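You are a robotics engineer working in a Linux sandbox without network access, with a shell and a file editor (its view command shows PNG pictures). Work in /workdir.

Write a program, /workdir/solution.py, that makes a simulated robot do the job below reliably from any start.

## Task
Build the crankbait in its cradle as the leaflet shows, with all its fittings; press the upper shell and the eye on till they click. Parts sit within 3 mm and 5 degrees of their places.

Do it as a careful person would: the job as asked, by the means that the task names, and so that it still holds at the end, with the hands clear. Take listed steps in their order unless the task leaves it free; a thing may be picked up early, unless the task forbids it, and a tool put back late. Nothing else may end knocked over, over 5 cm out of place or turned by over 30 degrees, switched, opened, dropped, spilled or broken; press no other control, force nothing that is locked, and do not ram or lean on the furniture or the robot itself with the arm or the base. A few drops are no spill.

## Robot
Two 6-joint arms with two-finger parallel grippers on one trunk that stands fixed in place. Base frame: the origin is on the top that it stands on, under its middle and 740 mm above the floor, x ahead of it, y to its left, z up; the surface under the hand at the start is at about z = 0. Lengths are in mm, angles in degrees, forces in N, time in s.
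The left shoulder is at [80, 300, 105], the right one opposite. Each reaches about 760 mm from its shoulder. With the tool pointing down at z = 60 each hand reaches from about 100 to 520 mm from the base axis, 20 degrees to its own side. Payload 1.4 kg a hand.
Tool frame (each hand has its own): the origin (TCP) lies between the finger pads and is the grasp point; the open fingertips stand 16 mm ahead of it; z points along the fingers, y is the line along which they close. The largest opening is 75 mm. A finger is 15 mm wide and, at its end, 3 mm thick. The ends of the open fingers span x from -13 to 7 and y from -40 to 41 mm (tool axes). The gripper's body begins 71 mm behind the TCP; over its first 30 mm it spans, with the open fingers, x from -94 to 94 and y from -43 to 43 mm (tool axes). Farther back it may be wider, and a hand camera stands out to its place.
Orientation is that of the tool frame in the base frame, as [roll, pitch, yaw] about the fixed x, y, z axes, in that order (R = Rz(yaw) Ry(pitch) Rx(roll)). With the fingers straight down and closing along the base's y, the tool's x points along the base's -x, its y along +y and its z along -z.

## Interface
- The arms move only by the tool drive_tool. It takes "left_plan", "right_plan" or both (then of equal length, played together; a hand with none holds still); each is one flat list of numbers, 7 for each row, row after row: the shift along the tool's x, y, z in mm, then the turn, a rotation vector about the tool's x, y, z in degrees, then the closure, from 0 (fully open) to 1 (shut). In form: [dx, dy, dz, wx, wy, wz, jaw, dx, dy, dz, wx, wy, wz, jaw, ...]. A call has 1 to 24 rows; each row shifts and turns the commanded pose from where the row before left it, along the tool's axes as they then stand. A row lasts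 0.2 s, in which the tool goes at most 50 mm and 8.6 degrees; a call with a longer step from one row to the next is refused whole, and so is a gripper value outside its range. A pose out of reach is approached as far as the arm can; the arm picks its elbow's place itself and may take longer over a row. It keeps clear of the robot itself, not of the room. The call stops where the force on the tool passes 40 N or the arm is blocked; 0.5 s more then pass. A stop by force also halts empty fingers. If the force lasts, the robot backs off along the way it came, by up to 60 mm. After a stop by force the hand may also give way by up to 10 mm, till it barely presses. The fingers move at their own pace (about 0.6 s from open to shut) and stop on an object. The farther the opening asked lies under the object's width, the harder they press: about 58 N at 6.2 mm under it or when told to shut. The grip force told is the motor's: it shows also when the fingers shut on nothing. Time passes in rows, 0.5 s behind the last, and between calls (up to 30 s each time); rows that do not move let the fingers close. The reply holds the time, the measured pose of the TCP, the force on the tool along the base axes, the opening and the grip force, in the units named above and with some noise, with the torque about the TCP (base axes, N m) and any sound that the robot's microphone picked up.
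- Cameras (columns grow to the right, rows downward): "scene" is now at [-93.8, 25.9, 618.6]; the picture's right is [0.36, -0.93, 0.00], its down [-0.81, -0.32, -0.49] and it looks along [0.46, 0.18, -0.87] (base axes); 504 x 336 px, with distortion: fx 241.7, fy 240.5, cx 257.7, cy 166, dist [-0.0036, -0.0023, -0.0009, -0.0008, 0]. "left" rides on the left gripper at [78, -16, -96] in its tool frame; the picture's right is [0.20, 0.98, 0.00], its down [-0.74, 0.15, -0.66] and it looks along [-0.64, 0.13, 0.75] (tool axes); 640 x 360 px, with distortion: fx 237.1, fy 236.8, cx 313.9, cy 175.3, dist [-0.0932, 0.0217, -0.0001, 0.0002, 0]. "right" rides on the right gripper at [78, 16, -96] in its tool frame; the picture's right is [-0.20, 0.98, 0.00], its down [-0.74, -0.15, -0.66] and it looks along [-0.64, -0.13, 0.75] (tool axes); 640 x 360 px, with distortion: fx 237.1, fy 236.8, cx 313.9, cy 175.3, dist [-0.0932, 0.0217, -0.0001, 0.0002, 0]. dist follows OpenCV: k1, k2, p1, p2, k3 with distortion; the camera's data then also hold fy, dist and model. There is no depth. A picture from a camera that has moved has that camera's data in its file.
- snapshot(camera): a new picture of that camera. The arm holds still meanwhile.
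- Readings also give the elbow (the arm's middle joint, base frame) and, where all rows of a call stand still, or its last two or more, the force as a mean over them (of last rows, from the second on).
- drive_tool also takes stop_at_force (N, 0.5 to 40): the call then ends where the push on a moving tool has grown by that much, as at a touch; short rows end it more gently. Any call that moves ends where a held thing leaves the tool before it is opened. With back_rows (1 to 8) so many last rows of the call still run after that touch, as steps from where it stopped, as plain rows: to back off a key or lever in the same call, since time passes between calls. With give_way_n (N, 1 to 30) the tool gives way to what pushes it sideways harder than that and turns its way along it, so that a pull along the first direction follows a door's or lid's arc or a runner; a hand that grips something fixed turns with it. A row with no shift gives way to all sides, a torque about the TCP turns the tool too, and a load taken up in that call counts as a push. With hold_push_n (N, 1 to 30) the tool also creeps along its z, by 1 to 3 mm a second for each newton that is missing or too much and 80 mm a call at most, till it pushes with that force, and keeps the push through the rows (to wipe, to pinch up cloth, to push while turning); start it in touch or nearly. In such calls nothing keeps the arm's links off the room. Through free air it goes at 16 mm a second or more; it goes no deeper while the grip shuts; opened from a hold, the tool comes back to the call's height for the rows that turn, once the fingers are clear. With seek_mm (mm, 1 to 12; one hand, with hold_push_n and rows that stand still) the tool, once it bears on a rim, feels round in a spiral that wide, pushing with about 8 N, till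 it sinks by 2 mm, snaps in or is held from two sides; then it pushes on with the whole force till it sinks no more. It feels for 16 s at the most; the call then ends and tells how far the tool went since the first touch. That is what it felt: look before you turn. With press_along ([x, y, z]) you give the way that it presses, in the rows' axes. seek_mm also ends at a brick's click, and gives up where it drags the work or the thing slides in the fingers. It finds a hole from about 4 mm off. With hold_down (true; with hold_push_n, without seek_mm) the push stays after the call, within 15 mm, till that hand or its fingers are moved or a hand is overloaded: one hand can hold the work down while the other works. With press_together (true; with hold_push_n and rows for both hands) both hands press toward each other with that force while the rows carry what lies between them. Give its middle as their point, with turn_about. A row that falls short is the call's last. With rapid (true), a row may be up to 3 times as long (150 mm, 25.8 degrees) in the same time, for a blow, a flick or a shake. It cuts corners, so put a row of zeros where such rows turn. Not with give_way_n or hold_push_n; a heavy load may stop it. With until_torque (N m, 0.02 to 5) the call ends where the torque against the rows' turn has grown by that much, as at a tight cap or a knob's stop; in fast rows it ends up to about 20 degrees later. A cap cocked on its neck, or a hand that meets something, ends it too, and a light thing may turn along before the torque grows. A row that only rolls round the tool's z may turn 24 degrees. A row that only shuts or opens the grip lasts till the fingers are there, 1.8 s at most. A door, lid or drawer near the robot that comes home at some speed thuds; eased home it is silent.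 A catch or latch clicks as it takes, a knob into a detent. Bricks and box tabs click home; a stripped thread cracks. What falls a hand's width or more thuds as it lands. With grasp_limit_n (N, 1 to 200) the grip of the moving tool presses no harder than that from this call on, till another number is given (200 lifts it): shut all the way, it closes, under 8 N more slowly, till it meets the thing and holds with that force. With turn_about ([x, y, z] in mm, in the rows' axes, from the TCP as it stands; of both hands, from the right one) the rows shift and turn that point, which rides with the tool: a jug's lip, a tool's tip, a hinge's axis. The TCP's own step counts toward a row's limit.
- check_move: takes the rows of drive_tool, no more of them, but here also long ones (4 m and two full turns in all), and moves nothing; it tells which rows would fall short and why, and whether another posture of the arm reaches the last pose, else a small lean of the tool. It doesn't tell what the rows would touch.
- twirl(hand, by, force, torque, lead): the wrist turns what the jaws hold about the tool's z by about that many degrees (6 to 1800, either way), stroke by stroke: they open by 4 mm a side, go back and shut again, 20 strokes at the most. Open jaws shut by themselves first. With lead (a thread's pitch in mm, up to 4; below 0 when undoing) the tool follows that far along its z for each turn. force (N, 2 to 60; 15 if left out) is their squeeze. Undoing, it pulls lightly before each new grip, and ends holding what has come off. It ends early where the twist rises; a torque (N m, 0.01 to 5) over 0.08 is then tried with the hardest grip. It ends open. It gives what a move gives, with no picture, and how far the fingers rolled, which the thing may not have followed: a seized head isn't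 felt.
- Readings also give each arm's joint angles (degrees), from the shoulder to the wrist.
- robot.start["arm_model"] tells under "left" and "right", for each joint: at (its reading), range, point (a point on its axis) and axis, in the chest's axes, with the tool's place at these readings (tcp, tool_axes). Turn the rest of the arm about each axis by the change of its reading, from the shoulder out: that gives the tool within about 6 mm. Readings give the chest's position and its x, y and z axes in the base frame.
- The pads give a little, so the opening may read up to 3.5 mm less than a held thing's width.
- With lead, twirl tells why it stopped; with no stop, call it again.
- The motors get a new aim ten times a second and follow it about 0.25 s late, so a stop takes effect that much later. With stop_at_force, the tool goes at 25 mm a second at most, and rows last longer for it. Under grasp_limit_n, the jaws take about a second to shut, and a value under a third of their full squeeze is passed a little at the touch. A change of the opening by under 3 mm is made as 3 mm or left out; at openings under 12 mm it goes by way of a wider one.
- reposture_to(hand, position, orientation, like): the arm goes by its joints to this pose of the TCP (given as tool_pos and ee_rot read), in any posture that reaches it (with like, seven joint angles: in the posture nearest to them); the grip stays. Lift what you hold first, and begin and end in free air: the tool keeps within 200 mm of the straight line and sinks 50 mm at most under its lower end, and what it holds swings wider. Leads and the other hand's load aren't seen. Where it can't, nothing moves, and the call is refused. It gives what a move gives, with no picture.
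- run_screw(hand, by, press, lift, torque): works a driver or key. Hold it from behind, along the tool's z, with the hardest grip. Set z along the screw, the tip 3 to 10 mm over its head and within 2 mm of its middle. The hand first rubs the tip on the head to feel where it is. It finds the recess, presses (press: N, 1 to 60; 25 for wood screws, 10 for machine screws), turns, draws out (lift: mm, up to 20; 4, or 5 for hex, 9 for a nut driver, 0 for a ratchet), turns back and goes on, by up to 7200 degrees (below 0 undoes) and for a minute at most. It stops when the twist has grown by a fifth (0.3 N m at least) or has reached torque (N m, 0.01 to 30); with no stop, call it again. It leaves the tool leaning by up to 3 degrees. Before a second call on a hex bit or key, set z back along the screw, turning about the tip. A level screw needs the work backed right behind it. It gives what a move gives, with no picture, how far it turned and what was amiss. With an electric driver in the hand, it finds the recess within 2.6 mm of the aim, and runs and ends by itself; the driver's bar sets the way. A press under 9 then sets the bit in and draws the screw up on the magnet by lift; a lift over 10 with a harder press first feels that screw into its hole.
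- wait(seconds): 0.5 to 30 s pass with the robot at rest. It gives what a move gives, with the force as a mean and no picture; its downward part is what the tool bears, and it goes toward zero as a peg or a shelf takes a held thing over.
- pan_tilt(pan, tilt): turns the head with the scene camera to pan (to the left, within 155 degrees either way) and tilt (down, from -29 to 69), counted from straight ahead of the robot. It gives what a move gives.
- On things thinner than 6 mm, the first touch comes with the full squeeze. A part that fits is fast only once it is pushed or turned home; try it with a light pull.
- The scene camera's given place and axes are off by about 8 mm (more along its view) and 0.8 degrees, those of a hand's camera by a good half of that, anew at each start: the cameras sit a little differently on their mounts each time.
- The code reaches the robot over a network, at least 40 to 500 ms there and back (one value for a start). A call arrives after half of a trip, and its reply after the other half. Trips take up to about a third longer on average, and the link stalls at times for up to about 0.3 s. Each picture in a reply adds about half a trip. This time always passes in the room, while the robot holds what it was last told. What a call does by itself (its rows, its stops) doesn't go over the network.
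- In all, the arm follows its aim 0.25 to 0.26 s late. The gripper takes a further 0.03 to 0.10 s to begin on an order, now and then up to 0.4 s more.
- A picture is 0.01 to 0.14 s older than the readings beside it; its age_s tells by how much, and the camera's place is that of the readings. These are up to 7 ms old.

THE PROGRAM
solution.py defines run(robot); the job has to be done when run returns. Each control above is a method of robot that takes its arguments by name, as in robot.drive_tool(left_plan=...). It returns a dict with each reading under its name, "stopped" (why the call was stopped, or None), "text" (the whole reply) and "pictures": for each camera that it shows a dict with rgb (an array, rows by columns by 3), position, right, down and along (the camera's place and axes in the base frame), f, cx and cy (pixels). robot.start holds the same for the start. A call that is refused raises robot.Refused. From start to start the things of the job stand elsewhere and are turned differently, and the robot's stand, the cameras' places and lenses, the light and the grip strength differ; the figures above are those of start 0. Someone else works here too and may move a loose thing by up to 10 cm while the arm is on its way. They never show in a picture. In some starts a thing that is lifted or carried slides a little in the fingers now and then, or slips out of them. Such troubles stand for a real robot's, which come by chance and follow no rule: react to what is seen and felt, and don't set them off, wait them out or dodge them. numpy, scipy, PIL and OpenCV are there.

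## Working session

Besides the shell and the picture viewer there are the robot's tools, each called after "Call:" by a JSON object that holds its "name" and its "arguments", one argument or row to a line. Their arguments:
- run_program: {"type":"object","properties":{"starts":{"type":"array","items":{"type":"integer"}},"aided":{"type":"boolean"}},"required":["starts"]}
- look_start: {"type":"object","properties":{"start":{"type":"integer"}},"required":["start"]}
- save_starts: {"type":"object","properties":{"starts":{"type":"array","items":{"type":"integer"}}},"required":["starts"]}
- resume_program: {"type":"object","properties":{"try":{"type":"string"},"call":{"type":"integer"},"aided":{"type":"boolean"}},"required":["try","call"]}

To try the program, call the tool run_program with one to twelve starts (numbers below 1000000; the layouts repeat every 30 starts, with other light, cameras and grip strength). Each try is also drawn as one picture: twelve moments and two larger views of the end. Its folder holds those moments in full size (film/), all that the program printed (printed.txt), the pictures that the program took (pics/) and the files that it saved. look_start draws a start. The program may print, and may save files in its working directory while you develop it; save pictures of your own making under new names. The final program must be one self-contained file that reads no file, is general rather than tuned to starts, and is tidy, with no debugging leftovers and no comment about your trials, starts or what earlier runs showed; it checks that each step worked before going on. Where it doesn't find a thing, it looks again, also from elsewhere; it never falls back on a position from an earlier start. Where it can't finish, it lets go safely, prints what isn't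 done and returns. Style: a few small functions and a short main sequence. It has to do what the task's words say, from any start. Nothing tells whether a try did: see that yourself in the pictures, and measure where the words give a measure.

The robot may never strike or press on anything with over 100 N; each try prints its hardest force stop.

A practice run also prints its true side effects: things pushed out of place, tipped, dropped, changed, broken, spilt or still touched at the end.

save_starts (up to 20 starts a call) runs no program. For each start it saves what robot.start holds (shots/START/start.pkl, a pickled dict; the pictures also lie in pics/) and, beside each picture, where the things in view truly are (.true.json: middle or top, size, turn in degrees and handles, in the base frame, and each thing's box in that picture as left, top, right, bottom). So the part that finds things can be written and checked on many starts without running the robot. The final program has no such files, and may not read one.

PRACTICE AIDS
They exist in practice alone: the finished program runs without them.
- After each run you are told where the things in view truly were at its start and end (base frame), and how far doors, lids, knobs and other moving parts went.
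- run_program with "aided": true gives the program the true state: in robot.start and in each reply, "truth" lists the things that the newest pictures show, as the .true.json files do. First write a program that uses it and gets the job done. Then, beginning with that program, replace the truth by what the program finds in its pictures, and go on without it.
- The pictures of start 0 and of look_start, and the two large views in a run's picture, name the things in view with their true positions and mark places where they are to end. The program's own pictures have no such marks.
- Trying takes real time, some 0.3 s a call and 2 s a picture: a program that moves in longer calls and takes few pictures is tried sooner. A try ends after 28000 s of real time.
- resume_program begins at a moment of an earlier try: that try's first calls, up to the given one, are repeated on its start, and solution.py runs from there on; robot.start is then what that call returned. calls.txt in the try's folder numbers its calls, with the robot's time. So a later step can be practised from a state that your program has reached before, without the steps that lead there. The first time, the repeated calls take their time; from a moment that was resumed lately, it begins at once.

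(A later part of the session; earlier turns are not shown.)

```bash
cd /workdir && cat src/j_skills.py
```

```text
# ---------------------------------------------------------------- handling the parts

def calibrate(arm):
    """Finds from how the fingers show where a camera truly sits on its hand, and what colour the mat has in it."""
    views, T = [], inv(arm.mount)
    for opening in (75, 50, 25):
        arm.set_jaws(opening)
        picture = arm.snapshot()
        picture.camera = at()
        views.append((picture, fingers(arm.opening)))
    cov = upright(T, 4, 4, 8, .4, .4, .4)
    firsts = [locate(*views[-1], [at(z=z) @ T], cov, 20).T for z in range(-25, 26, 5)]
    arm.mount = inv(best(fit(views, first, cov, (6, 4, 3, 2, 1.5), T) for first in firsts).T)
    hues = picture.hues()
    cast = np.median(sample(hues, picture.pixels(moved(inv(arm.mount), views[-1][1].inner))[None])[0], 0) - (.2, .11)
    for reach in (.08, .05):
        cast = np.median(np.vstack([hues[norm(hues - cast, axis=2) < reach], cast]), 0)
    arm.cast = cast


def refit(bench, arm, part, reach):
    """Fits a lying part anew from where the hand is."""
    sigmas = (reach / 4, reach / 4, *((.1, .1, .1) if part.flat else (3, 3, 3)), reach / 3)
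    found = locate(bench.look(arm), part.shape, [part.T], sigmas, reach)
    if found.score < (.35 if part.slug else .45):
        raise Trouble(f'the {part.name} is not where it was')
    part.put(found.T, part.anchor)


def in_hand(offset, *sigmas):
    """A spread along the tool's axes and about the pads, told in the axes of what they hold."""
    J = np.array([unstep(inv(offset) @ PADS @ step(d) @ inv(PADS) @ offset) for d in .01 * np.eye(6)]).T / .01
    return J @ spread(*sigmas) @ J.T


def slip(part, offset):
    """How a part at an offset from the tool has moved between the pads since they closed."""
    return unstep(inv(PADS) @ offset @ part.grip.T @ PADS)


def clamped(part, swing=0):
    """A part's pose in the tool frame as the pads allow it: slid along them or swung about them, and no more."""
    return PADS @ turn(y=swing) @ step(slip(part, part.offset) * [1, 0, 1, 0, 1, 0]) @ inv(PADS) @ inv(part.grip.T)


def track(bench, arm):
    """Sees how a part sits in the fingers. Round parts show little of that, so it takes more to move them."""
    part, picture = arm.load, bench.look(arm)
    twist = 1 if part.shape is LIP else 3
    cov = in_hand(part.offset, *((.7, .7, .1, .1, .1, 1) if part.round else (.3, .5, .3, 1, 3, twist)))
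    found = fit([(picture, part.shape)], part.T, cov, (2.5, 2, 1.5), arm.T @ clamped(part))
    if found.score < .85:
        swung = [arm.T @ clamped(part, swing) for swing in range(-24, 25, 8)]
        slid = locate(picture, part.shape, swung, in_hand(part.offset, 2.5, .5, 2.5, 1, 6, twist), 10)
        gain = slid.score * min(1, slid.count / max(found.count, 1)) - found.score
        swing = norm(unstep(inv(part.T) @ slid.T)[3:])
        possible = swing < 13 if part.round else abs(slip(part, inv(arm.T) @ slid.T)[[3, 5]]).max() < 2.7 * twist
        if possible and gain > (.15 if part.round else .03) + swing / 100:
            found = slid
    if found.score > (.62 if part.round else .5):
        part.put(found.T, arm)
    return picture


def release(bench, arm):
    """Stops pushing, lets a part settle between the loosened fingers, and lifts them clear."""
    part, arm.load, opening = arm.load, None, arm.opening
    arm.play([arm.q] * 2)
    if part:
        part.put(part.T)
        arm.set_jaws(opening + 4.5)
    arm.gape = opening + 2 * GAP
    rise(arm)


def rise(arm):
    for height in (HOVER, HOVER / 2, HOVER / 4):
        if arm.solve(at(z=height) @ arm.T)[1] > -1:
            return arm.move(at(z=height) @ arm.T, 8)


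def gap_under(arm, T, heights):
    """How far a hand and what it holds would be over a height map in a pose."""
    return -sunk([heights], T[None], cloud(arm))[0][0]


def descend(arm, T, touch):
    """Goes down to a pose and makes up for how far the hand lags, or goes on till the fingertips touch the floor."""
    if touch:
        return arm.move(at(z=-4) @ T, 4)
    lag = 0
    for _ in range(3):
        arm.move(at(z=-lag) @ T, 5)
        if arm.T[2, 3] - T[2, 3] < .7:
            break
        lag += min(arm.T[2, 3] - T[2, 3], 1.5)


def poke(bench, point, lift):
    """The arm and the tool pose that best bring the shut fingertips to a point."""
    tools = np.array([pinch(*point, point[2], yaw, lean) for yaw in range(0, 360, 15) for lean in range(-30, 41, 5)])
    ground = bench.ground()
    costs = np.array([effort(arm, at(z=lift) @ tools, -2 * GAP, ground) + 10 * (1 + tools[:, 2, 2]) + arm.parked
                      for arm in bench.arms])
    a, k = np.unravel_index(costs.argmin(), costs.shape)
    if not np.isfinite(costs[a, k]):
        raise Trouble('no fingertip gets there')
    bench.arms[a].set_jaws(0, 30)
    return bench.arms[a], tools[k]


def rake(bench, part):
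    """Shoves a part with the shut fingers over free ground, if it can toward the middle of the nearer arm's reach."""
    middle, floor, body = part.middle, bench.floor(part), grown(bench.solid([part]), 5)
    inward = (bench.arms[int(middle[1] < 0)].links.points[0] - middle) * (1, 1, 0)
    corners, options = moved(part.T, part.shape.corners), []
    higher = np.maximum(floor, bench.bumps) > corners[:, 2].min() + 7
    for yaw in range(-165, 181, 15):
        way = moved(turn(z=yaw), unit(inward * (norm(inward) - 260)))
        behind = middle - np.arange(120)[:, None] * way
        start = behind[(body[cells(behind)] > 0).sum() + 8]
        swept = [start + level(circle(0, 0, 9), 0), corners + 20 * way, corners + 45 * way]
        options.append((sum(higher[cells(points)].mean() for points in swept) + abs(yaw) / 900, start, way))
    _, start, way = min(options, key=lambda option: option[0])
    arm, T = poke(bench, np.r_[start[:2], grown(floor, 8)[cells(start)] + 1], 0)
    travel(bench, arm, at(z=HOVER) @ T)
    arm.settle(at(z=20) @ T)
    descend(arm, T, part.small)
    T = at(*60 * way) @ T
    arm.move(at(z=max(9 * part.shell, 4 - gap_under(arm, T, floor))) @ T, 3)
    arm.move(at(*-6 * way) @ arm.T)
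    rise(arm)


def pick(bench, part):
    try:
        arm, grip, pose, _, _ = route(bench, part)
    except Trouble:
        if part.anchor is None and bench.solid([bench.cradle])[cells(part.middle)] < 0:
            rake(bench, part)
        raise
    part.put(pose, part.anchor)
    arm.set_jaws(grip.width + 2 * GAP)
    travel(bench, arm, at(z=HOVER) @ part.T @ grip.T)
    refit(bench, arm, part, 20)
    for _ in range(3):
        arm.settle(at(z=23 if part.shell else 18) @ part.T @ grip.T)
        refit(bench, arm, part, 8)
        if norm((part.T @ grip.T - arm.T)[:2, 3]) < 2.5:
            break
    descend(arm, part.T @ grip.T, not part.shell and gap_under(arm, part.T @ grip.T, bench.floor(part)) < 1.5)
    if (arm.T - part.T @ grip.T)[2, 3] > 6:
        for x, y, z in moved(arm.T, [(1, side * arm.opening / 2, 16) for side in (1, -1)]) if part.shell else ():
            heap(bench.bumps, prism(circle(x, y, 7), -1, z + 3))
        raise Trouble(f'the fingers did not get down to the {part.name}')
    arm.set_jaws(0, 60 if part.hook else 45)
    if not .4 * grip.width < arm.opening or abs(arm.opening - grip.width + 1.5) > (7 if part.shell else 3):
        release(bench, arm)
        raise Trouble(f'the fingers missed the {part.name}')
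    bench.look(arm)
    part.offset = step(unstep(inv(arm.T) @ part.T @ grip.T) * [1, 0, 1, 0, 1, 0]) @ inv(grip.T)
    part.anchor, part.grip, part.flat, part.clicks = arm, grip, False, bench.clicks
    arm.load, arm.gripping = part, arm.opening
    height = part.middle[2]
    rise(arm)
    if part.middle[2] < height + 5:
        release(bench, arm)
        raise Trouble(f'the {part.name} does not come up')
    track(bench, arm)


class Seat:
    """The place that a held part goes to, and the tool poses over it."""

    def __init__(self, part, T, host=None):
        self.part, self.host, self.offset = part, host, inv(host.T) @ T if host else T

    @property
    def T(self):
        return self.host.T @ self.offset if self.host else self.offset

    def over(self, z, entry=np.eye(4)):
        return at(z=z) @ self.T @ entry @ inv(self.part.offset)

    def miss(self):
        return (self.part.T - self.T)[:3, 3]


def watch(bench, arm):
    return bench.look(arm) if arm.load.round or arm.load.shape is HANGER else track(bench, arm)


def hover(bench, arm, T):
    """Takes a hand over the cradle, and looks where that is."""
    travel(bench, arm, T)
    (track if arm.load else Bench.look)(bench, arm)
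    if not bench.oriented:
        check_cradle(bench, arm)
        travel(bench, arm, T)


def line_up(bench, arm, seat, *place, leeway=.7):
    """Brings a held part to a place over its seat, till the camera shows it there."""
    for _ in range(4):
        arm.settle(seat.over(*place))
        watch(bench, arm)
        if norm(((seat.over(*place) - arm.T) @ seat.part.offset)[:2, 3]) < leeway:
            break


def hook_in(bench, arm, part, seat, attempt):
    """Dips one corner of a part into its recess, pushes it into the corner there, and levels it.

    A part that has not caught slides on past its seat under that push.
    """
    for share in (1, .7, .45):
        entry = step(unstep(part.hook.entry) * share)
        if arm.solve(seat.over(part.depth, entry))[1] > 1:
            break
    line_up(bench, arm, seat, part.depth + 3, entry, leeway=1.2)
    way, dip = np.sign(part.hook.slide), seat.over(part.depth - 3.8 - attempt, entry)
    push = 2.3 * seat.T[:3, :3] @ way - UP
    home = at(*seat.T[:3, :3] @ part.hook.slide * share) @ dip
    arm.bear(moved(part.offset, part.hook.corner), (dip, 0 * UP, 5), (home, push, 6), (home, push, 2),
             (seat.over(max(part.depth - 6, 0)), push, 5), (seat.over(0), push, 3), (seat.over(0), push - 2 * UP, 3))
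    watch(bench, arm)
    miss = seat.T[:3, :3].T @ seat.miss() - .6 * way
    return norm(miss[:2]) < part.hook.leeway and miss[2] < max(part.depth - 6, 3.8)


def work_in(bench, arm, part, seat):
    """Lowers a part into its seat with a wiggle. If it stands on the rim instead, that shows how deep it is held."""
    line_up(bench, arm, seat, part.depth + 4)
    arm.move(seat.over(part.depth - 1), 2)
    arm.wiggle(seat.over(max(part.depth - 5, part.rise - 1.5)))
    ray = unit(seat.T[:3, 3] - watch(bench, arm).eye)
    if part.shape is EYE:
        return norm(seat.miss()[:2]) < 1.8
    if seat.miss()[2] > part.depth - 1.6:
        part.put(at(*ray * np.clip(.7 * (part.depth - seat.miss()[2]) / ray[2], -2, 2)) @ part.T, arm)
        return False
    arm.wiggle(seat.over(part.rise - 1.5))
    watch(bench, arm)
    return seat.miss()[2] < part.depth - (6 if part.spots else 4)


def insert(bench, arm, part, end):
    """Brings a held part over its seat and puts it in; false if it will not go.

    A slug may have swung in the fingers unseen, so it is also tried a little to either side.
    """
    place, across = inv(part.host.T) @ end, unit(np.cross((end @ inv(part.offset))[:3, 1], UP))
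    for attempt, aside in enumerate((0, .7, 2, -2) if part.slug else (0, .7, 0)):
        seat = Seat(part, at(*aside * across - part.rise * UP) @ part.host.T @ place, part.host)
        hover(bench, arm, seat.over(HOVER))
        went = hook_in(bench, arm, part, seat, attempt) if part.hook else work_in(bench, arm, part, seat)
        if went or bench.snapped(part):
            release(bench, arm)
            part.doubt()
            return True
        arm.play([arm.q] * 2)
        rise(arm)
    return False


def set_down(bench, arm, part, end):
    seat = Seat(part, end)
    travel(bench, arm, seat.over(HOVER / 2))
    track(bench, arm)
    arm.settle(seat.over(5))
    track(bench, arm)
    arm.move(seat.over(-4), 1.5)
    release(bench, arm)


def let_down(bench, arm):
    """Lowers what a hand holds on whatever lies beneath, and lets go."""
    drop = gap_under(arm, arm.T, np.maximum(bench.solid(), bench.floor(arm.load)))
    with contextlib.suppress(Trouble):
        arm.move(at(z=-drop - 3) @ arm.T, 5)
    release(bench, arm)


def carry(bench, part, aside=False):
    """Takes a held part to its seat, or to the mat where this grip won't do; false if it balks at its seat."""
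    try:
        arm, _, _, end, seat = route(bench, part, aside)
    except Trouble:
        let_down(bench, part.anchor)
        raise
    if seat:
        return insert(bench, arm, part, end)
    set_down(bench, arm, part, end)
    return True


def press(bench, part, spot):
    """Pushes on a spot of a part with the shut fingers, their edge a little past it; true once the part has clicked."""
    point = moved(part.goal, [*spot, part.shape.corners[:, 2].max()])
    arm, T = poke(bench, point, 6)
    tip = moved(inv(T), point)
    aim = inv(part.goal) @ T @ at((tip[0] - PADS[0, 3]) / 2.8)
    hover(bench, arm, at(z=HOVER) @ part.goal @ aim)
    arm.settle(at(z=9) @ part.goal @ aim)
    bench.look(arm)
    touch = at(z=-1) @ part.goal @ aim
    for force in (18, 28, 34):
        arm.bear(tip, (touch, 0 * UP, 7), (touch, -force * UP, 10), (touch, -force * UP, 6))
        if bench.snapped(part):
            break
    arm.snags.append(arm.q)
    rise(arm)
    return bench.snapped(part)
```

```bash
cd /workdir && cat src/z_main.py src/i_find.py
```

```text
# ---------------------------------------------------------------- the job

def recover(bench):
    """After trouble: lifts the hands clear, and keeps them from the postures in which they met it."""
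    for arm in bench.arms:
        if not arm.parked and arm.T[2, 3] < 90:
            arm.snags.append(arm.q)
            with contextlib.suppress(Trouble):
                rise(arm)


def accept(bench, part):
    """Takes a part to be done. A shell is a landmark from then on."""
    part.placed, part.tries = True, 0
    if part.shell:
        bench.mark(part, part.goal)
    bench.bumps[:] = -1
    for arm in bench.arms:
        arm.snags.clear()


def in_place(bench, part):
    """Whether a part lies in its seat. If it does not, it is then known how it lies."""
    if part.flat and part.anchor is bench.board:
        return False
    if part.inserted and not part.balked and seated(bench, part):
        return True
    find(bench, part)
    T = part.T
    if norm(part.middle - moved(part.goal, part.shape.middle)) > 5:
        level_off(bench, part)
    elif not part.balked:
        part.doubt()
        if seated(bench, part):
            return True
        part.put(T)
    return False


def place(bench, part):
    """Carries a held part on. One that has balked is set down, and what may have been in its way is checked."""
    if not part.balked:
        part.balked = not carry(bench, part)
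        return
    part.balked = False
    for other in bench.parts:
        if other.placed and (other is part.host or part.shape is UPPER):
            other.doubt()
    carry(bench, part, aside=True)


def advance(bench, part):
    """Brings a part one step nearer to being done."""
    for arm in bench.arms:
        if arm.load and arm.load is not part:
            carry(bench, arm.load, aside=True)
    if part.held:
        place(bench, part)
    elif bench.snapped(part):
        accept(bench, part)
    elif not in_place(bench, part):
        pick(bench, part)
        place(bench, part)
    elif part.spots and not any(press(bench, part, spot) for spot in part.spots):
        part.balked = True
    else:
        accept(bench, part)


def assemble(bench):
    while part := next((part for part in bench.parts if not part.placed), None):
        part.tries += 1
        if part.tries > 20:
            raise Trouble(f'the {part.name} would not go in')
        try:
            if not bench.surveyed or part.tries == 11:
                get_bearings(bench)
            advance(bench, part)
        except (Trouble, ValueError) as trouble:
            print(f'{trouble}; trying again')
            part.flat = False
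            recover(bench)


def withdraw(bench):
    """Sets down what a hand still holds, and takes both hands away."""
    for arm in bench.arms:
        with contextlib.suppress(Trouble):
            if arm.load:
                carry(bench, arm.load, aside=True)
        with contextlib.suppress(Trouble):
            if arm.load:
                let_down(bench, arm)
        with contextlib.suppress(Trouble):
            park(bench, arm)


def run(robot):
    bench = Bench(robot)
    try:
        for arm in bench.arms:
            calibrate(arm)
        assemble(bench)
    except Trouble as trouble:
        print(f'Stopped: {trouble}. Not done:', ', '.join(part.name for part in bench.parts if not part.placed))
    finally:
        withdraw(bench)


# ---------------------------------------------------------------- finding the things

GRID = np.stack(np.mgrid[-150:750:2, -750:850:2], -1)
WORK = ((GRID > (30, -700)) & (GRID < (570, 690))).all(-1)
# How far a part may seem to be from its seat (sideways, in height, in tilt and in yaw), and the least score there.
LEEWAY = {LOWER: (2, 1.6, 3, 3, .5), WEIGHT: (2.5, 4, 20, 1, .8), RATTLE: (2.5, 4, 20, 1, .8),
          HANGER: (1.4, 1.6, 7, 5, .62), LIP: (2.4, 1.8, 4.5, 4.5, .5), FIN: (1.8, 1.3, 3, 4, .5),
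          UPPER: (2.5, 3.8, 3, 3, .42), EYE: (3, 4.8, 28, 1, .45)}


def from_above(picture, colour=COLOURS[0]):
    """Where on the grid, at the boards' height, a picture shows a colour or anything at all."""
    if picture.above is None:
        hue, points = picture.hues().copy(), np.dstack([GRID, np.full(WORK.shape, 12)])
        for shape, T, _ in picture.screens[:2]:
            for solid in shape.solids:
                cv2.fillConvexPoly(hue, cv2.convexHull(picture.pixels(moved(T, solid)).astype(np.int32)), (np.nan,) * 2)
        hue[[0, -1]] = hue[:, [0, -1]] = np.nan
        hue = np.nan_to_num(sample(hue, np.array([picture.pixels(row) for row in points])), nan=99)
        near = norm(points - picture.eye, axis=2) < 560
        picture.above = [np.packbits(near & within(hue, each), 1) for each in COLOURS]
    return np.unpackbits(picture.above[COLOURS.index(colour)], 1) > 0


def depth_in(mask):
    return 2 * np.minimum(cv2.distanceTransform(mask.astype(np.uint8), cv2.DIST_L2, 5), 1000)


def chart(bench):
    """Maps the clutter, once as it must be kept off and once with room to spare.

    All that is neither mat nor known rises steeply, and the leaflet leans back from its long foot.
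    """
    shown, mat, wood = masks = np.zeros((3, *WORK.shape), bool)
    for picture in bench.pictures:
        masks |= [from_above(picture, colour) for colour in COLOURS[:3]]
    bench.explained = bench.explained | (grown(bench.solid()[::2, ::2], 6) > 0)
    odd = ~(mat | wood | bench.explained)
    heights = np.minimum(3 * depth_in(odd), np.where(shown, 130, 70))
    foot = (cv2.blur(np.float32(odd), (61, 3)) > .8) & (GRID[..., 0] > 410)
    leaflet = cv2.dilate(np.uint8(np.maximum.accumulate(foot)), np.ones((5, 81)))
    bench.boards = grown(depth_in(wood & ~mat), 1) > 3
    shell_board = bench.boards & (grown(bench.solid([bench.board])[::2, ::2], 4) < 0)
    heights = np.maximum(heights, np.minimum(5.5 * np.cumsum(leaflet, 0), 380))
    bench.clutter = np.maximum([.8 * heights - 20, heights], np.where(shell_board, [[[10]], [[18]]], -1))
    bench.clutter = np.float32(bench.clutter).repeat(2, 1).repeat(2, 2)


def station(bench, part=None):
    """The zone that belongs to this job, or to a part of it; other work may lie farther along the table."""
    zone = WORK & (GRID[..., 1] > 80 - bench.arms[1].links.fence)
    if bench.cradle.known:
        zone &= GRID[..., 1] < bench.cradle.T[1, 3] + 540
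    if part and part.small and not part.grip and bench.board.known:
        zone &= norm(GRID - bench.board.T[:2, 3], axis=2) < 320
    return zone


def sharp(picture):
    return from_above(picture) & (norm(GRID - picture.eye[:2], axis=2) < 270)


def survey(bench, zone, pictures=()):
    """Looks from above at every spot of a zone that the pictures lack, and gives the new ones as they come."""
    unseen = zone & ~np.any([sharp(picture) for picture in pictures], axis=0)
    for arm in sorted(bench.arms, key=lambda arm: arm.parked):
        while (gaps := depth_in(unseen) * (GRID[..., 1] * arm.links.points[0, 1] > -5000)).max() > 14:
            point = GRID[np.unravel_index(gaps.argmax(), gaps.shape)]
            unseen &= norm(GRID - point, axis=2) > 40
            with contextlib.suppress(Trouble):
                picture = view(bench, np.r_[point, 0], 300, [arm])
                unseen &= ~sharp(picture)
                yield picture


def stencils(shape, yaw):
    """Two filters that average over a shape's outline from above, and over a band around it."""
    solids = [moved(turn(z=yaw), solid - shape.middle)[:, 1::-1] / 2 for solid in shape.solids + shape.supports]
    half = int(abs(np.vstack(solids)).max()) + 9
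    inside = np.zeros((2 * half + 1,) * 2, np.float32)
    for solid in solids:
        cv2.fillConvexPoly(inside, cv2.convexHull((solid + half + .5).astype(np.int32)), 1)
    around = grown(inside, 8) - grown(inside, 4)
    return inside / inside.sum(), around / around.sum()


def clues(bench, thing, pictures):
    """Where the pictures show a patch of a thing's colour and size on bare ground: points and yaws, best first."""
    others = [part for part in bench.parts if part is not thing and thing.host and not (part.placed and part.shell)]
    area = np.s_[50:400, 10:760]
    allowed = ((station(bench, thing) if thing.host else WORK) & (grown(bench.solid(others)[::2, ::2], 2) < 0))[area]
    cradle = (bench.solid([bench.cradle], thing)[::2, ::2][area] > 0) & (thing.shape.colour is not GREY)
    like, bare, total = np.zeros((3, *allowed.shape), np.float32)
    for picture in pictures:
        shown, mat, wood, patch = (from_above(picture, colour)[area] for colour in (*COLOURS[:3], thing.shape.colour))
        weight = shown / (((GRID[area] - picture.eye[:2]) ** 2 @ [1, 1]) / 200 ** 2 + 1) ** 2
        like += weight * patch
        bare += weight * ((mat | wood | cradle) & ~patch)
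        total += weight
    like, bare = like / (total + .01), (bare + .005) / (total + .01)
    yaws = [0] if thing.round else range(0, 180, 15)
    answers = np.array([cv2.filter2D(like, -1, inside) * cv2.filter2D(bare, -1, around) ** (4 if thing.small else 2)
                        for yaw in yaws for inside, around in [stencils(thing.shape, yaw)]])
    top = cv2.GaussianBlur(answers.max(0), (0, 0), 1)
    peaks = np.argwhere((top > .03) & (top == cv2.dilate(top, np.ones((9 if thing.small else 41,) * 2))) & allowed)
    return [(np.r_[GRID[area][i, j], 12], yaws[answers[:, i, j].argmax()])
            for i, j in sorted(peaks, key=lambda k: -top[tuple(k)])]


def stances(thing, yaw, uneven):
    """The ways in which a thing may lie at about a yaw, in one list for each side that it may rest on."""
    if thing.round:
        return [[at()], [turn(z=yaw) @ turn(y=90) for yaw in range(0, 180, 30)]]
    flat, askew = [(0, 0)], [(0, 0), (14, 0), (-14, 0), (0, 7), (0, -7)]
    sides = {LOWER: [askew], UPPER: [askew], LIP: [flat, [(90, 0)]], FIN: [askew if uneven else flat],
             HANGER: [flat, [(40, 0), (-40, 0)]][:1 + uneven]}.get(thing.shape, [flat])
    return [[turn(z=yaw + quarter + off) @ turn(*tilt) for quarter in range(0, 360, 90 if thing.shape is BOARD else 180)
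             for off in (-6, 0, 6) for tilt in tilts] for tilts in sides]


def lying(thing, stance, floor, eye, point):
    """A thing's pose when it lies in a stance on the floor, behind a point as seen from an eye."""
    T = stance @ at(*-thing.shape.middle)
    rise = -moved(T, thing.shape.corners)[:, 2].min()
    for z in np.arange(40., -1, -2):
        middle = eye + (point - eye) * (z + rise - eye[2]) / (point[2] - eye[2])
        if floor[cells(middle)] > z - 1.5:
            break
    return at(*middle) @ T


def match(bench, thing, pictures, point, yaw):
    """The fits of a thing about a point, in the two pictures that show it best, unless another part is known there."""
    floor = bench.floor(thing) if isinstance(thing, Part) else np.zeros(CELLS)
    outline = moved(at(*point, yaw), 1.2 * (thing.shape.corners - thing.shape.middle))
    pictures = sorted(pictures, key=lambda picture: -picture.shows(outline).mean() ** 3 / norm(point - picture.eye))
    sigmas, reach = ((8, 8, 6, 3, 3, 12), 14) if thing.small else ((15, 15, 10, 8, 8, 8), 16)
    uneven = int(np.ptp(floor[cells(outline)]) > 8)
    guesses = [(picture, [lying(thing, stance, floor, picture.eye, point) for stance in side])
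               for picture in pictures[:2] for side in stances(thing, yaw, uneven)]
    fits = [locate(picture, thing.shape, poses, sigmas, reach) for picture, poses in guesses]
    others = [other.middle for other in bench.parts if other.known and other.small and other is not thing]
    return [found for found in fits if found.score > thing.shape.sure
            and not (thing.small and any(norm(moved(found.T, thing.shape.middle) - other) < 9 for other in others))]


def spot(bench, thing, pictures, tries=2):
    """The fits of a thing anywhere in the pictures."""
    return [found for clue in clues(bench, thing, pictures)[:tries] for found in match(bench, thing, pictures, *clue)]


def sightings(bench, part, picture):
    """The poses that a picture allows for a part: near the one it had or, if it is loose, elsewhere."""
    fits = [locate(picture, part.shape, [part.T], (5, 5, 5, 6, 6, 8), 16)]
    if best(fits).score < .9:
        fits += match(bench, part, [picture], part.middle, yaw_of(part.T))
        if best(fits).score < .62:
            fits += spot(bench, part, [picture])
    return [found for found in fits if found.score > max(part.shape.sure, best(fits).score - .25)]


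def confirm(picture, part, first):
    """How well a picture from another side bears out a fit."""
    cov = 2 * first.cov + spread(.7, .7, .7, .5, .5, .5)
    found = locate(picture, part.shape, [first.T], cov, 20 if part.small else 12)
    change = unstep(inv(first.T) @ found.T)
    found.score = np.sqrt(found.score * first.score) - change @ np.linalg.solve(cov, change) / 500
    return found


def examine(bench, part):
    """Fixes a loose part's pose from two sides; false if it is not in sight there."""
    eyes, fits, blank = [], [], 0
    while len(eyes) < 5 and blank < 2 + bool(fits):
        aim = part.middle
        picture = view(bench, aim, 150 if part.small else 210, shun=eyes[-2:])
        found = best(confirm(picture, part, first) for first in fits)
        if found.score > (.65 if part.slug or part.shape is HANGER else .5):
            part.put(found.T)
            return True
        eyes.append(picture.eye)
        new = sightings(bench, part, picture)
        fits, blank = [first for first in fits[-4:] if first.score > .55] + new, blank + (not new)
        if fits:
            part.put(best(fits).T)
        if norm(part.middle - aim) > 50:
            fits = []
    return False


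def seated(bench, part):
    """Whether two or more slanting views together show a part in its seat."""
    eyes, views = [part.middle + UP], []
    while len(views) < 3 and len(eyes) < 6:
        picture = view(bench, part.middle, 150 if part.small else 210, shun=eyes)
        eyes.append(picture.eye)
        if not bench.oriented:
            check_cradle(bench, picture.arm)
            continue
        views.append((picture, part.shape))
        if len(views) > 1:
            found = fit(views, part.goal, spread(1.5, 1.5, 2, 4, 4, 3))
            turned = inv(part.goal) @ found.T
            miss = moved(turned, part.shape.middle) - part.shape.middle
            off = [norm(miss[:2]), abs(miss[2]), tilt_of(turned), 0 if part.round else abs(yaw_of(turned))]
            if np.less(off, LEEWAY[part.whole][:4]).all() and found.score > LEEWAY[part.whole][4]:
                return True
    return False


def candidates(bench, part):
    """Poses in which to look for a part: the one it had, then those that a new survey shows."""
    if part.known:
        yield part.T
    part.forget()
    bench.pictures = []
    take_stock(bench)
    if part.on_board is not None and bench.board.known and not part.grip:
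        yield bench.board.T @ part.on_board
    fits = [best(match(bench, part, bench.pictures, *clue)) for clue in clues(bench, part, bench.pictures)[:6]]
    yield from [found.T for found in sorted(fits, key=lambda found: -found.score)[:3] if found.score]


def find(bench, part):
    """Makes sure where a part lies, and how."""
    for T in candidates(bench, part):
        part.put(T)
        if examine(bench, part):
            return chart(bench)
    for other in bench.parts:
        if other.whole is part.whole and other.anchor is None:
            other.forget()
    part.doubt()
    raise Trouble(f'the {part.name} is not to be found')


def level_off(bench, part):
    """If a part seems to rest flat on something, takes that to be exactly so."""
    T, middle, floor = part.T, part.middle, bench.floor(part)
    axis = T[:3, abs(T[2, :3]).argmax()]
    askew = np.degrees(np.cross(axis * np.sign(axis[2]), UP))
    T = at(*middle) @ turn(*askew) @ at(*-middle) @ T
    foot = moved(T, part.shape.corners)[:, 2].min()
    around = middle + level(circle(0, 0, 3 if part.whole is EYE else 12, 12), 0)
    under = np.r_[0, np.maximum(floor[cells(around)] - .3, 0).round()]
    rest = under[abs(under - foot).argmin()]
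    even = norm(askew) < (9 if part.round or part.shape is LIP else 3)
    part.flat = False
    if even and abs(rest - foot) < (6 if part.slug or part.shell else 3.5):
        part.put(at(z=rest - foot) @ T)
        part.flat = not part.shell


def landmark(bench, thing, pictures):
    """Looks for the cradle or the board in the pictures, and marks it if a closer look bears it out."""
    bare = .7 if bench.parts[0].anchor is thing else 1
    for clue in clues(bench, thing, pictures)[:2]:
        found = best(match(bench, thing, pictures, *clue))
        if found.score > .6 * bare:
            picture = view(bench, moved(found.T, thing.shape.middle), 250)
            found = best(spot(bench, thing, [picture]))
            if found.score > .75 * bare and (thing is bench.cradle
                                             or locate(picture, RINGS, [found.T], [1] * 6, 1).score > .6):
                bench.mark(thing, at(*found.T[:2, 3], 0, yaw_of(found.T)))
                bench.stage(picture, picture.arm)
                return bench.sight(picture.arm, picture, thing)
    return False


def find_cradle(bench):
    """Finds the cradle anew; the shells in it are then to be checked."""
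    shells = [part for part in bench.parts if part.shell and part.placed]
    for part in shells:
        part.doubt()
        part.placed = part is not shells[-1]
    middle = WORK & (abs(GRID[..., 1]) < 200) & (abs(GRID[..., 0] - 330) < 80)
    for picture in itertools.chain(survey(bench, middle), survey(bench, station(bench))):
        if landmark(bench, bench.cradle, [picture]):
            return
    raise Trouble('the cradle is not to be found')


def check_cradle(bench, arm):
    """Makes sure that the cradle stands where it stood."""
    view(bench, bench.cradle.middle, 250, [arm])
    if not bench.cradle.seen:
        if bench.surveyed:
            find_cradle(bench)
        raise Trouble('the cradle has been moved')


def take_stock(bench):
    """Looks over the whole table, and finds the board if it is not where it was."""
    pictures, going_on, board_seen = bench.pictures, bool(bench.pictures), False
    for _ in range(2):
        for picture in survey(bench, station(bench), pictures):
            pictures.append(picture)
            board_seen |= bench.board.seen
            if going_on:
                chart(bench)
        board_seen = board_seen or landmark(bench, bench.board, pictures)
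        if board_seen:
            bench.arms[1].links.fence = max(FENCE, 330 - bench.board.T[1, 3])
    for picture in pictures:
        picture.camera, picture.above = picture.arm.pose(picture.q) @ picture.arm.mount, None
    chart(bench)


def learn_errors(bench):
    """Learns the arms' errors afresh from how the cradle shows; the first arm looks again in case it was moved."""
    for arm in bench.arms:
        bench.errors.fade(arm.slots, 0, Errors.ARM)
    bench.board.forget()
    find_cradle(bench)
    first, second = sorted(bench.arms, key=lambda arm: arm.parked)
    bench.pictures = []
    for arm, distance in [(first, 300), (first, 170), (second, 300), (second, 220), (second, 170), (first, 220)]:
        with contextlib.suppress(Trouble):
            shun = [picture.eye for picture in bench.pictures[-1:]]
            bench.pictures.append(view(bench, bench.cradle.middle, distance, [arm], shun))
        if not bench.cradle.seen:
            check_cradle(bench, arm)
        chart(bench)


def get_bearings(bench):
    """Learns the arms' errors, then where everything lies."""
    bench.surveyed = False
    chart(bench)
    learn_errors(bench)
    take_stock(bench)
    for part in sorted(bench.parts, key=lambda part: (part.on_board is None, part.small)):
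        if part.grip:
            continue
        if part.on_board is not None and bench.board.known:
            part.anchor, part.offset, part.flat = bench.board, part.on_board, True
        elif (found := best(spot(bench, part, bench.pictures, 3 if part.small else 1))).score:
            part.put(found.T)
    chart(bench)
    bench.surveyed = True
```

```bash
cd /workdir && python lv.py 027_start105 492 520 c | head -80; cat lv.py
```

```text
     #492 drive_tool left 23 t 1183.0 [389.3, 132.8, 53.2] F [-0.6, -1.2, 15.9] open 0.0 20.9 
     #493 drive_tool left 23 t 1188.5 [389.2, 132.8, 51.3] F [-2.0, -0.2, 25.2] open 0.0 21.1 
     #494 drive_tool left 8 t 1191.0 [389.4, 131.5, 87.2] F [-1.4, 0.6, -0.9] open 0.0 21.1 
  >> press True (0, 0)
     #495 drive_tool left 1 t 1192.6 [389.4, 131.4, 88.0] F [-0.8, 1.2, -0.8] open 24.2 0.0 
     #496 drive_tool left 24 t 1198.5 [362.2, -81.1, 101.8] F [-2.2, 5.3, -2.0] open 24.2 0.1 
     #497 drive_tool left 6 t 1200.5 [311.9, -164.2, 86.5] F [-0.7, 1.1, 0.6] open 24.2 0.1 
#498 eye refit<pick<advance l tip [ 316.8 -166.4   69.3] o24.2 F0.6 b fit [ 307.7 -170.3   18. ] y178.4 t0.0 s0.91 n96 true [310, -175, 22] y-107 t0
     #499 drive_tool left 14 t 1205.1 [312.1, -170.1, 61.2] F [-1.5, 4.2, -0.4] open 24.2 0.1 
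     #500 drive_tool left 12 t 1208.4 [310.9, -166.4, 55.8] F [-1.0, 0.3, -0.3] open 24.2 0.1 
#501 eye refit<pick<advance l tip [ 314.7 -168.5   37.8] o24.2 F-0.3 b fit [ 308.  -170.2   18. ] y178.9 t0.0 s0.96 n96 true [310, -175, 22] y-107 t0
     #502 drive_tool left 5 t 1211.3 [311.2, -166.4, 44.2] F [-0.2, 1.4, 0.0] open 24.2 0.0 
     #503 drive_tool left 3 t 1212.7 [312.0, -166.7, 44.8] F [-0.4, 2.3, -0.5] open 24.2 0.0 
     #504 drive_tool left 4 t 1214.3 [311.9, -168.0, 44.8] F [0.4, -0.9, 0.3] open 24.2 0.1 
     #505 drive_tool left 1 t 1216.0 [312.5, -167.8, 45.5] F [-0.3, -0.3, -0.5] open 0.4 0.1 
     #506 drive_tool left 2 t 1217.3 [313.4, -167.5, 45.9] F [0.6, -2.7, 0.5] open 0.4 0.2 
     #507 drive_tool left 7 t 1219.5 [314.6, -167.3, 80.4] F [0.8, -3.2, 0.5] open 12.5 0.0 
     #508 drive_tool left 7 t 1221.9 [315.1, -166.7, 121.6] F [-0.3, 3.0, -1.1] open 12.5 0.0 
     #509 reposture_to left 0 t 1223.5 [314.3, -165.7, 119.8] F [0.8, -5.5, 1.6] open 12.5 0.1 
     #510 drive_tool left 2 t 1225.0 [279.5, -169.2, 101.4] F [-0.5, 3.6, 0.1] open 12.5 0.0 
#511 eye view<examine<find l tip [ 283.1 -171.6   83.2] o12.5 F0.1 b fit [ 277.8 -169.4   20.6] y10.9 t88.9 s0.54 n87 true [282, -174, 16] y-79 t180
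     #512 drive_tool left 19 t 1232.1 [261.9, -152.7, 87.6] F [-1.0, 1.4, -0.6] open 12.5 0.1 
#513 eye view<examine<find l tip [ 265.8 -153.2   69.5] o12.5 F-0.6 b fit [ 277.4 -169.6   16. ] y-57.4 t89.8 s0.55 n70 true [282, -174, 16] y-79 t180
     #514 drive_tool right 1 t 1238.8 [304.9, -388.0, 543.7] F [-0.5, -1.6, 0.9] open 24.2 0.1 
     #515 drive_tool left 22 t 1244.2 [308.9, 390.9, 540.3] F [0.6, 0.3, -2.8] open 12.5 0.0 
     #516 drive_tool right 17 t 1248.6 [290.0, -174.9, 72.0] F [1.8, 1.1, 0.8] open 24.2 0.2 
#517 eye refit<pick<advance r tip [ 286.  -170.    55.5] o24.2 F0.8 cb fit [ 276.9 -169.9   18. ] y151.4 t90.0 s0.50 n74 true [282, -174, 16] y-79 t180
     #518 drive_tool right 14 t 1253.3 [282.9, -172.9, 49.1] F [-1.3, 0.3, -0.2] open 24.2 0.0 
#519 eye refit<pick<advance r tip [ 276.9 -168.3   32.7] o24.2 F-0.2 b fit [ 277.2 -170.1   18. ] y157.1 t90.0 s0.51 n74 true [282, -174, 16] y-79 t180
     #520 drive_tool right 12 t 1258.3 [284.2, -173.9, 49.3] F [-3.4, -0.9, -0.5] open 24.2 0.2 
"""lv.py run [first_call last_call] : list looks; with v: montage of crops about the fingertips; f: full frames"""
from dev import *
SH={'cradle':CRADLE,'board':BOARD,'lower':LOWER,'upper':UPPER,'weight':WEIGHT,'rattle':RATTLE,'hanger':HANGER,'lip':LIP,'fin':FIN,'eye':EYE}
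exec(open('x_truth.py').read()); WSUNK,RSUNK,WLOOSE,EYEL=WEIGHT.sunk,RATTLE.sunk,WEIGHT.loose,EYE.loose
def load(run):
    f=open(sorted(glob.glob(f'runs/{run}*/log.pkl'),key=len)[0],'rb'); L=[]
    try:
        while True: L.append(pickle.load(f))
    except (EOFError,pickle.UnpicklingError): pass
    return L[0] if isinstance(L[0],list) else L
def pic_of(e):
    p=Picture(dict(rgb=e['rgb'] if e['rgb'].ndim==3 else cv2.imdecode(e['rgb'],1),f=e['cal'][0][0],fy=e['cal'][0][1],cx=e['cal'][1][0],cy=e['cal'][1][1],dist=e['cal'][2],right=[1,0,0],down=[0,1,0],along=[0,0,1],position=[0,0,0]),e['camera'],e.get('cast',(0,0)))
    if 'cast' not in e:
        h=p.hues()[::3,::3]; m=within(h,[(-.5,-.1),(-.4,.1)])&(p.rgb[::3,::3,1]>40); p.cast=np.median(h[m],0); Picture.hues.cache_clear()
    p.screens=[(fingers(e['opening']),e['tool'],1),(palm(e['opening']),e['tool'],1)]+[(SH[k.split()[0]],T,-1 if 'shell' in k else .5) for k,T in e['T'].items()]
    return p
def truth_of(e,name,near):
    n=NAMES.get(name) or NAMES.get(name[:-2]); L=[t for t in e['truth'] if t['name']==n]
    return min(L,key=lambda t:norm(t['centre']-near)) if L else None
if __name__=='__main__':
    L=load(sys.argv[1]); a,b=int(sys.argv[2]),int(sys.argv[3]); mode=sys.argv[4] if len(sys.argv)>4 else ''; ims=[]
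    for e in L:
        if not a<=e['n']<=b: continue
        if e['kind']=='note': print('  >>',e['text']); continue
        if e['kind']!='look':
            if 'c' in mode and e['kind']!='snapshot':
                r=e['r']; side='left' if 'left_plan' in e['kw'] or e['kw'].get('hand')=='left' else 'right'; print('     #%d'%e['n'],e['kind'],side,len(e['kw'].get(side+'_plan',[]))//7,'t',r['clock'],r[side+'_tool_pos'],'F',r[side+'_contact_force'],'open',r[side+'_opening'],r[side+'_grasp_force'],r['stopped'] or '')
            continue
        fits=[f for f in e['fits'] if f[0] and {'EYEL':'EYE','WLOOSE':'WEIGHT','WSUNK':'WEIGHT','RSUNK':'RATTLE'}.get(f[0][0],f[0][0]).lower()==e['tag'].split(' ')[0]]; txt=''
        if fits:
            f=fits[-1]; t=truth_of(e,e['tag'],f[1][:3,3]); txt='fit %s y%.1f t%.1f s%.2f n%d'%(f[1][:3,3].round(1),yaw_of(f[1]),tilt_of(f[1]),f[2],f[3])
            if t: txt+=' true %s y%d t%d'%([int(x) for x in t['centre']],t['yaw'],t['tilt'])
        if 'q' not in mode: print('#%d'%e['n'],e['tag'],e['where'],e['side'][0],'tip',moved(e['tool'],[1,0,16]).round(1),'o%.1f F%.1f'%(e['opening'],e['push']),''.join(s[0] for s in e['seen']),txt)
        if 'v' in mode or 'f' in mode:
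            p=pic_of(e); last={}
            for f in e['fits']:
                if f[0] and f[2]>.2: last[f[0][0]]=f[1]
            items=[(globals()[k],T) for k,T in last.items()] if 'n' not in mode else []
            if 'f' in mode: im=draw(p,items,1)
            else:
                c=p.pixels(fits[-1][1][:3,3]) if fits and 'p' in mode else p.pixels(moved(e['tool'],[0,0,22])); im=draw(p,items,1 if 'w' in mode else 2,(c,*((400,280) if 'w' in mode else (200,140))),.8)
            cv2.putText(im,'%d %s'%(e['n'],e['where'].split('<')[0]),(3,14),0,.5,(0,255,255),1); ims.append(im)
    if ims:
        if os.path.exists('v/a.png'): os.remove('v/a.png')
        mont(ims,'v/a.png',2 if 'f' in mode else 4 if len(ims)>6 else 3)
```

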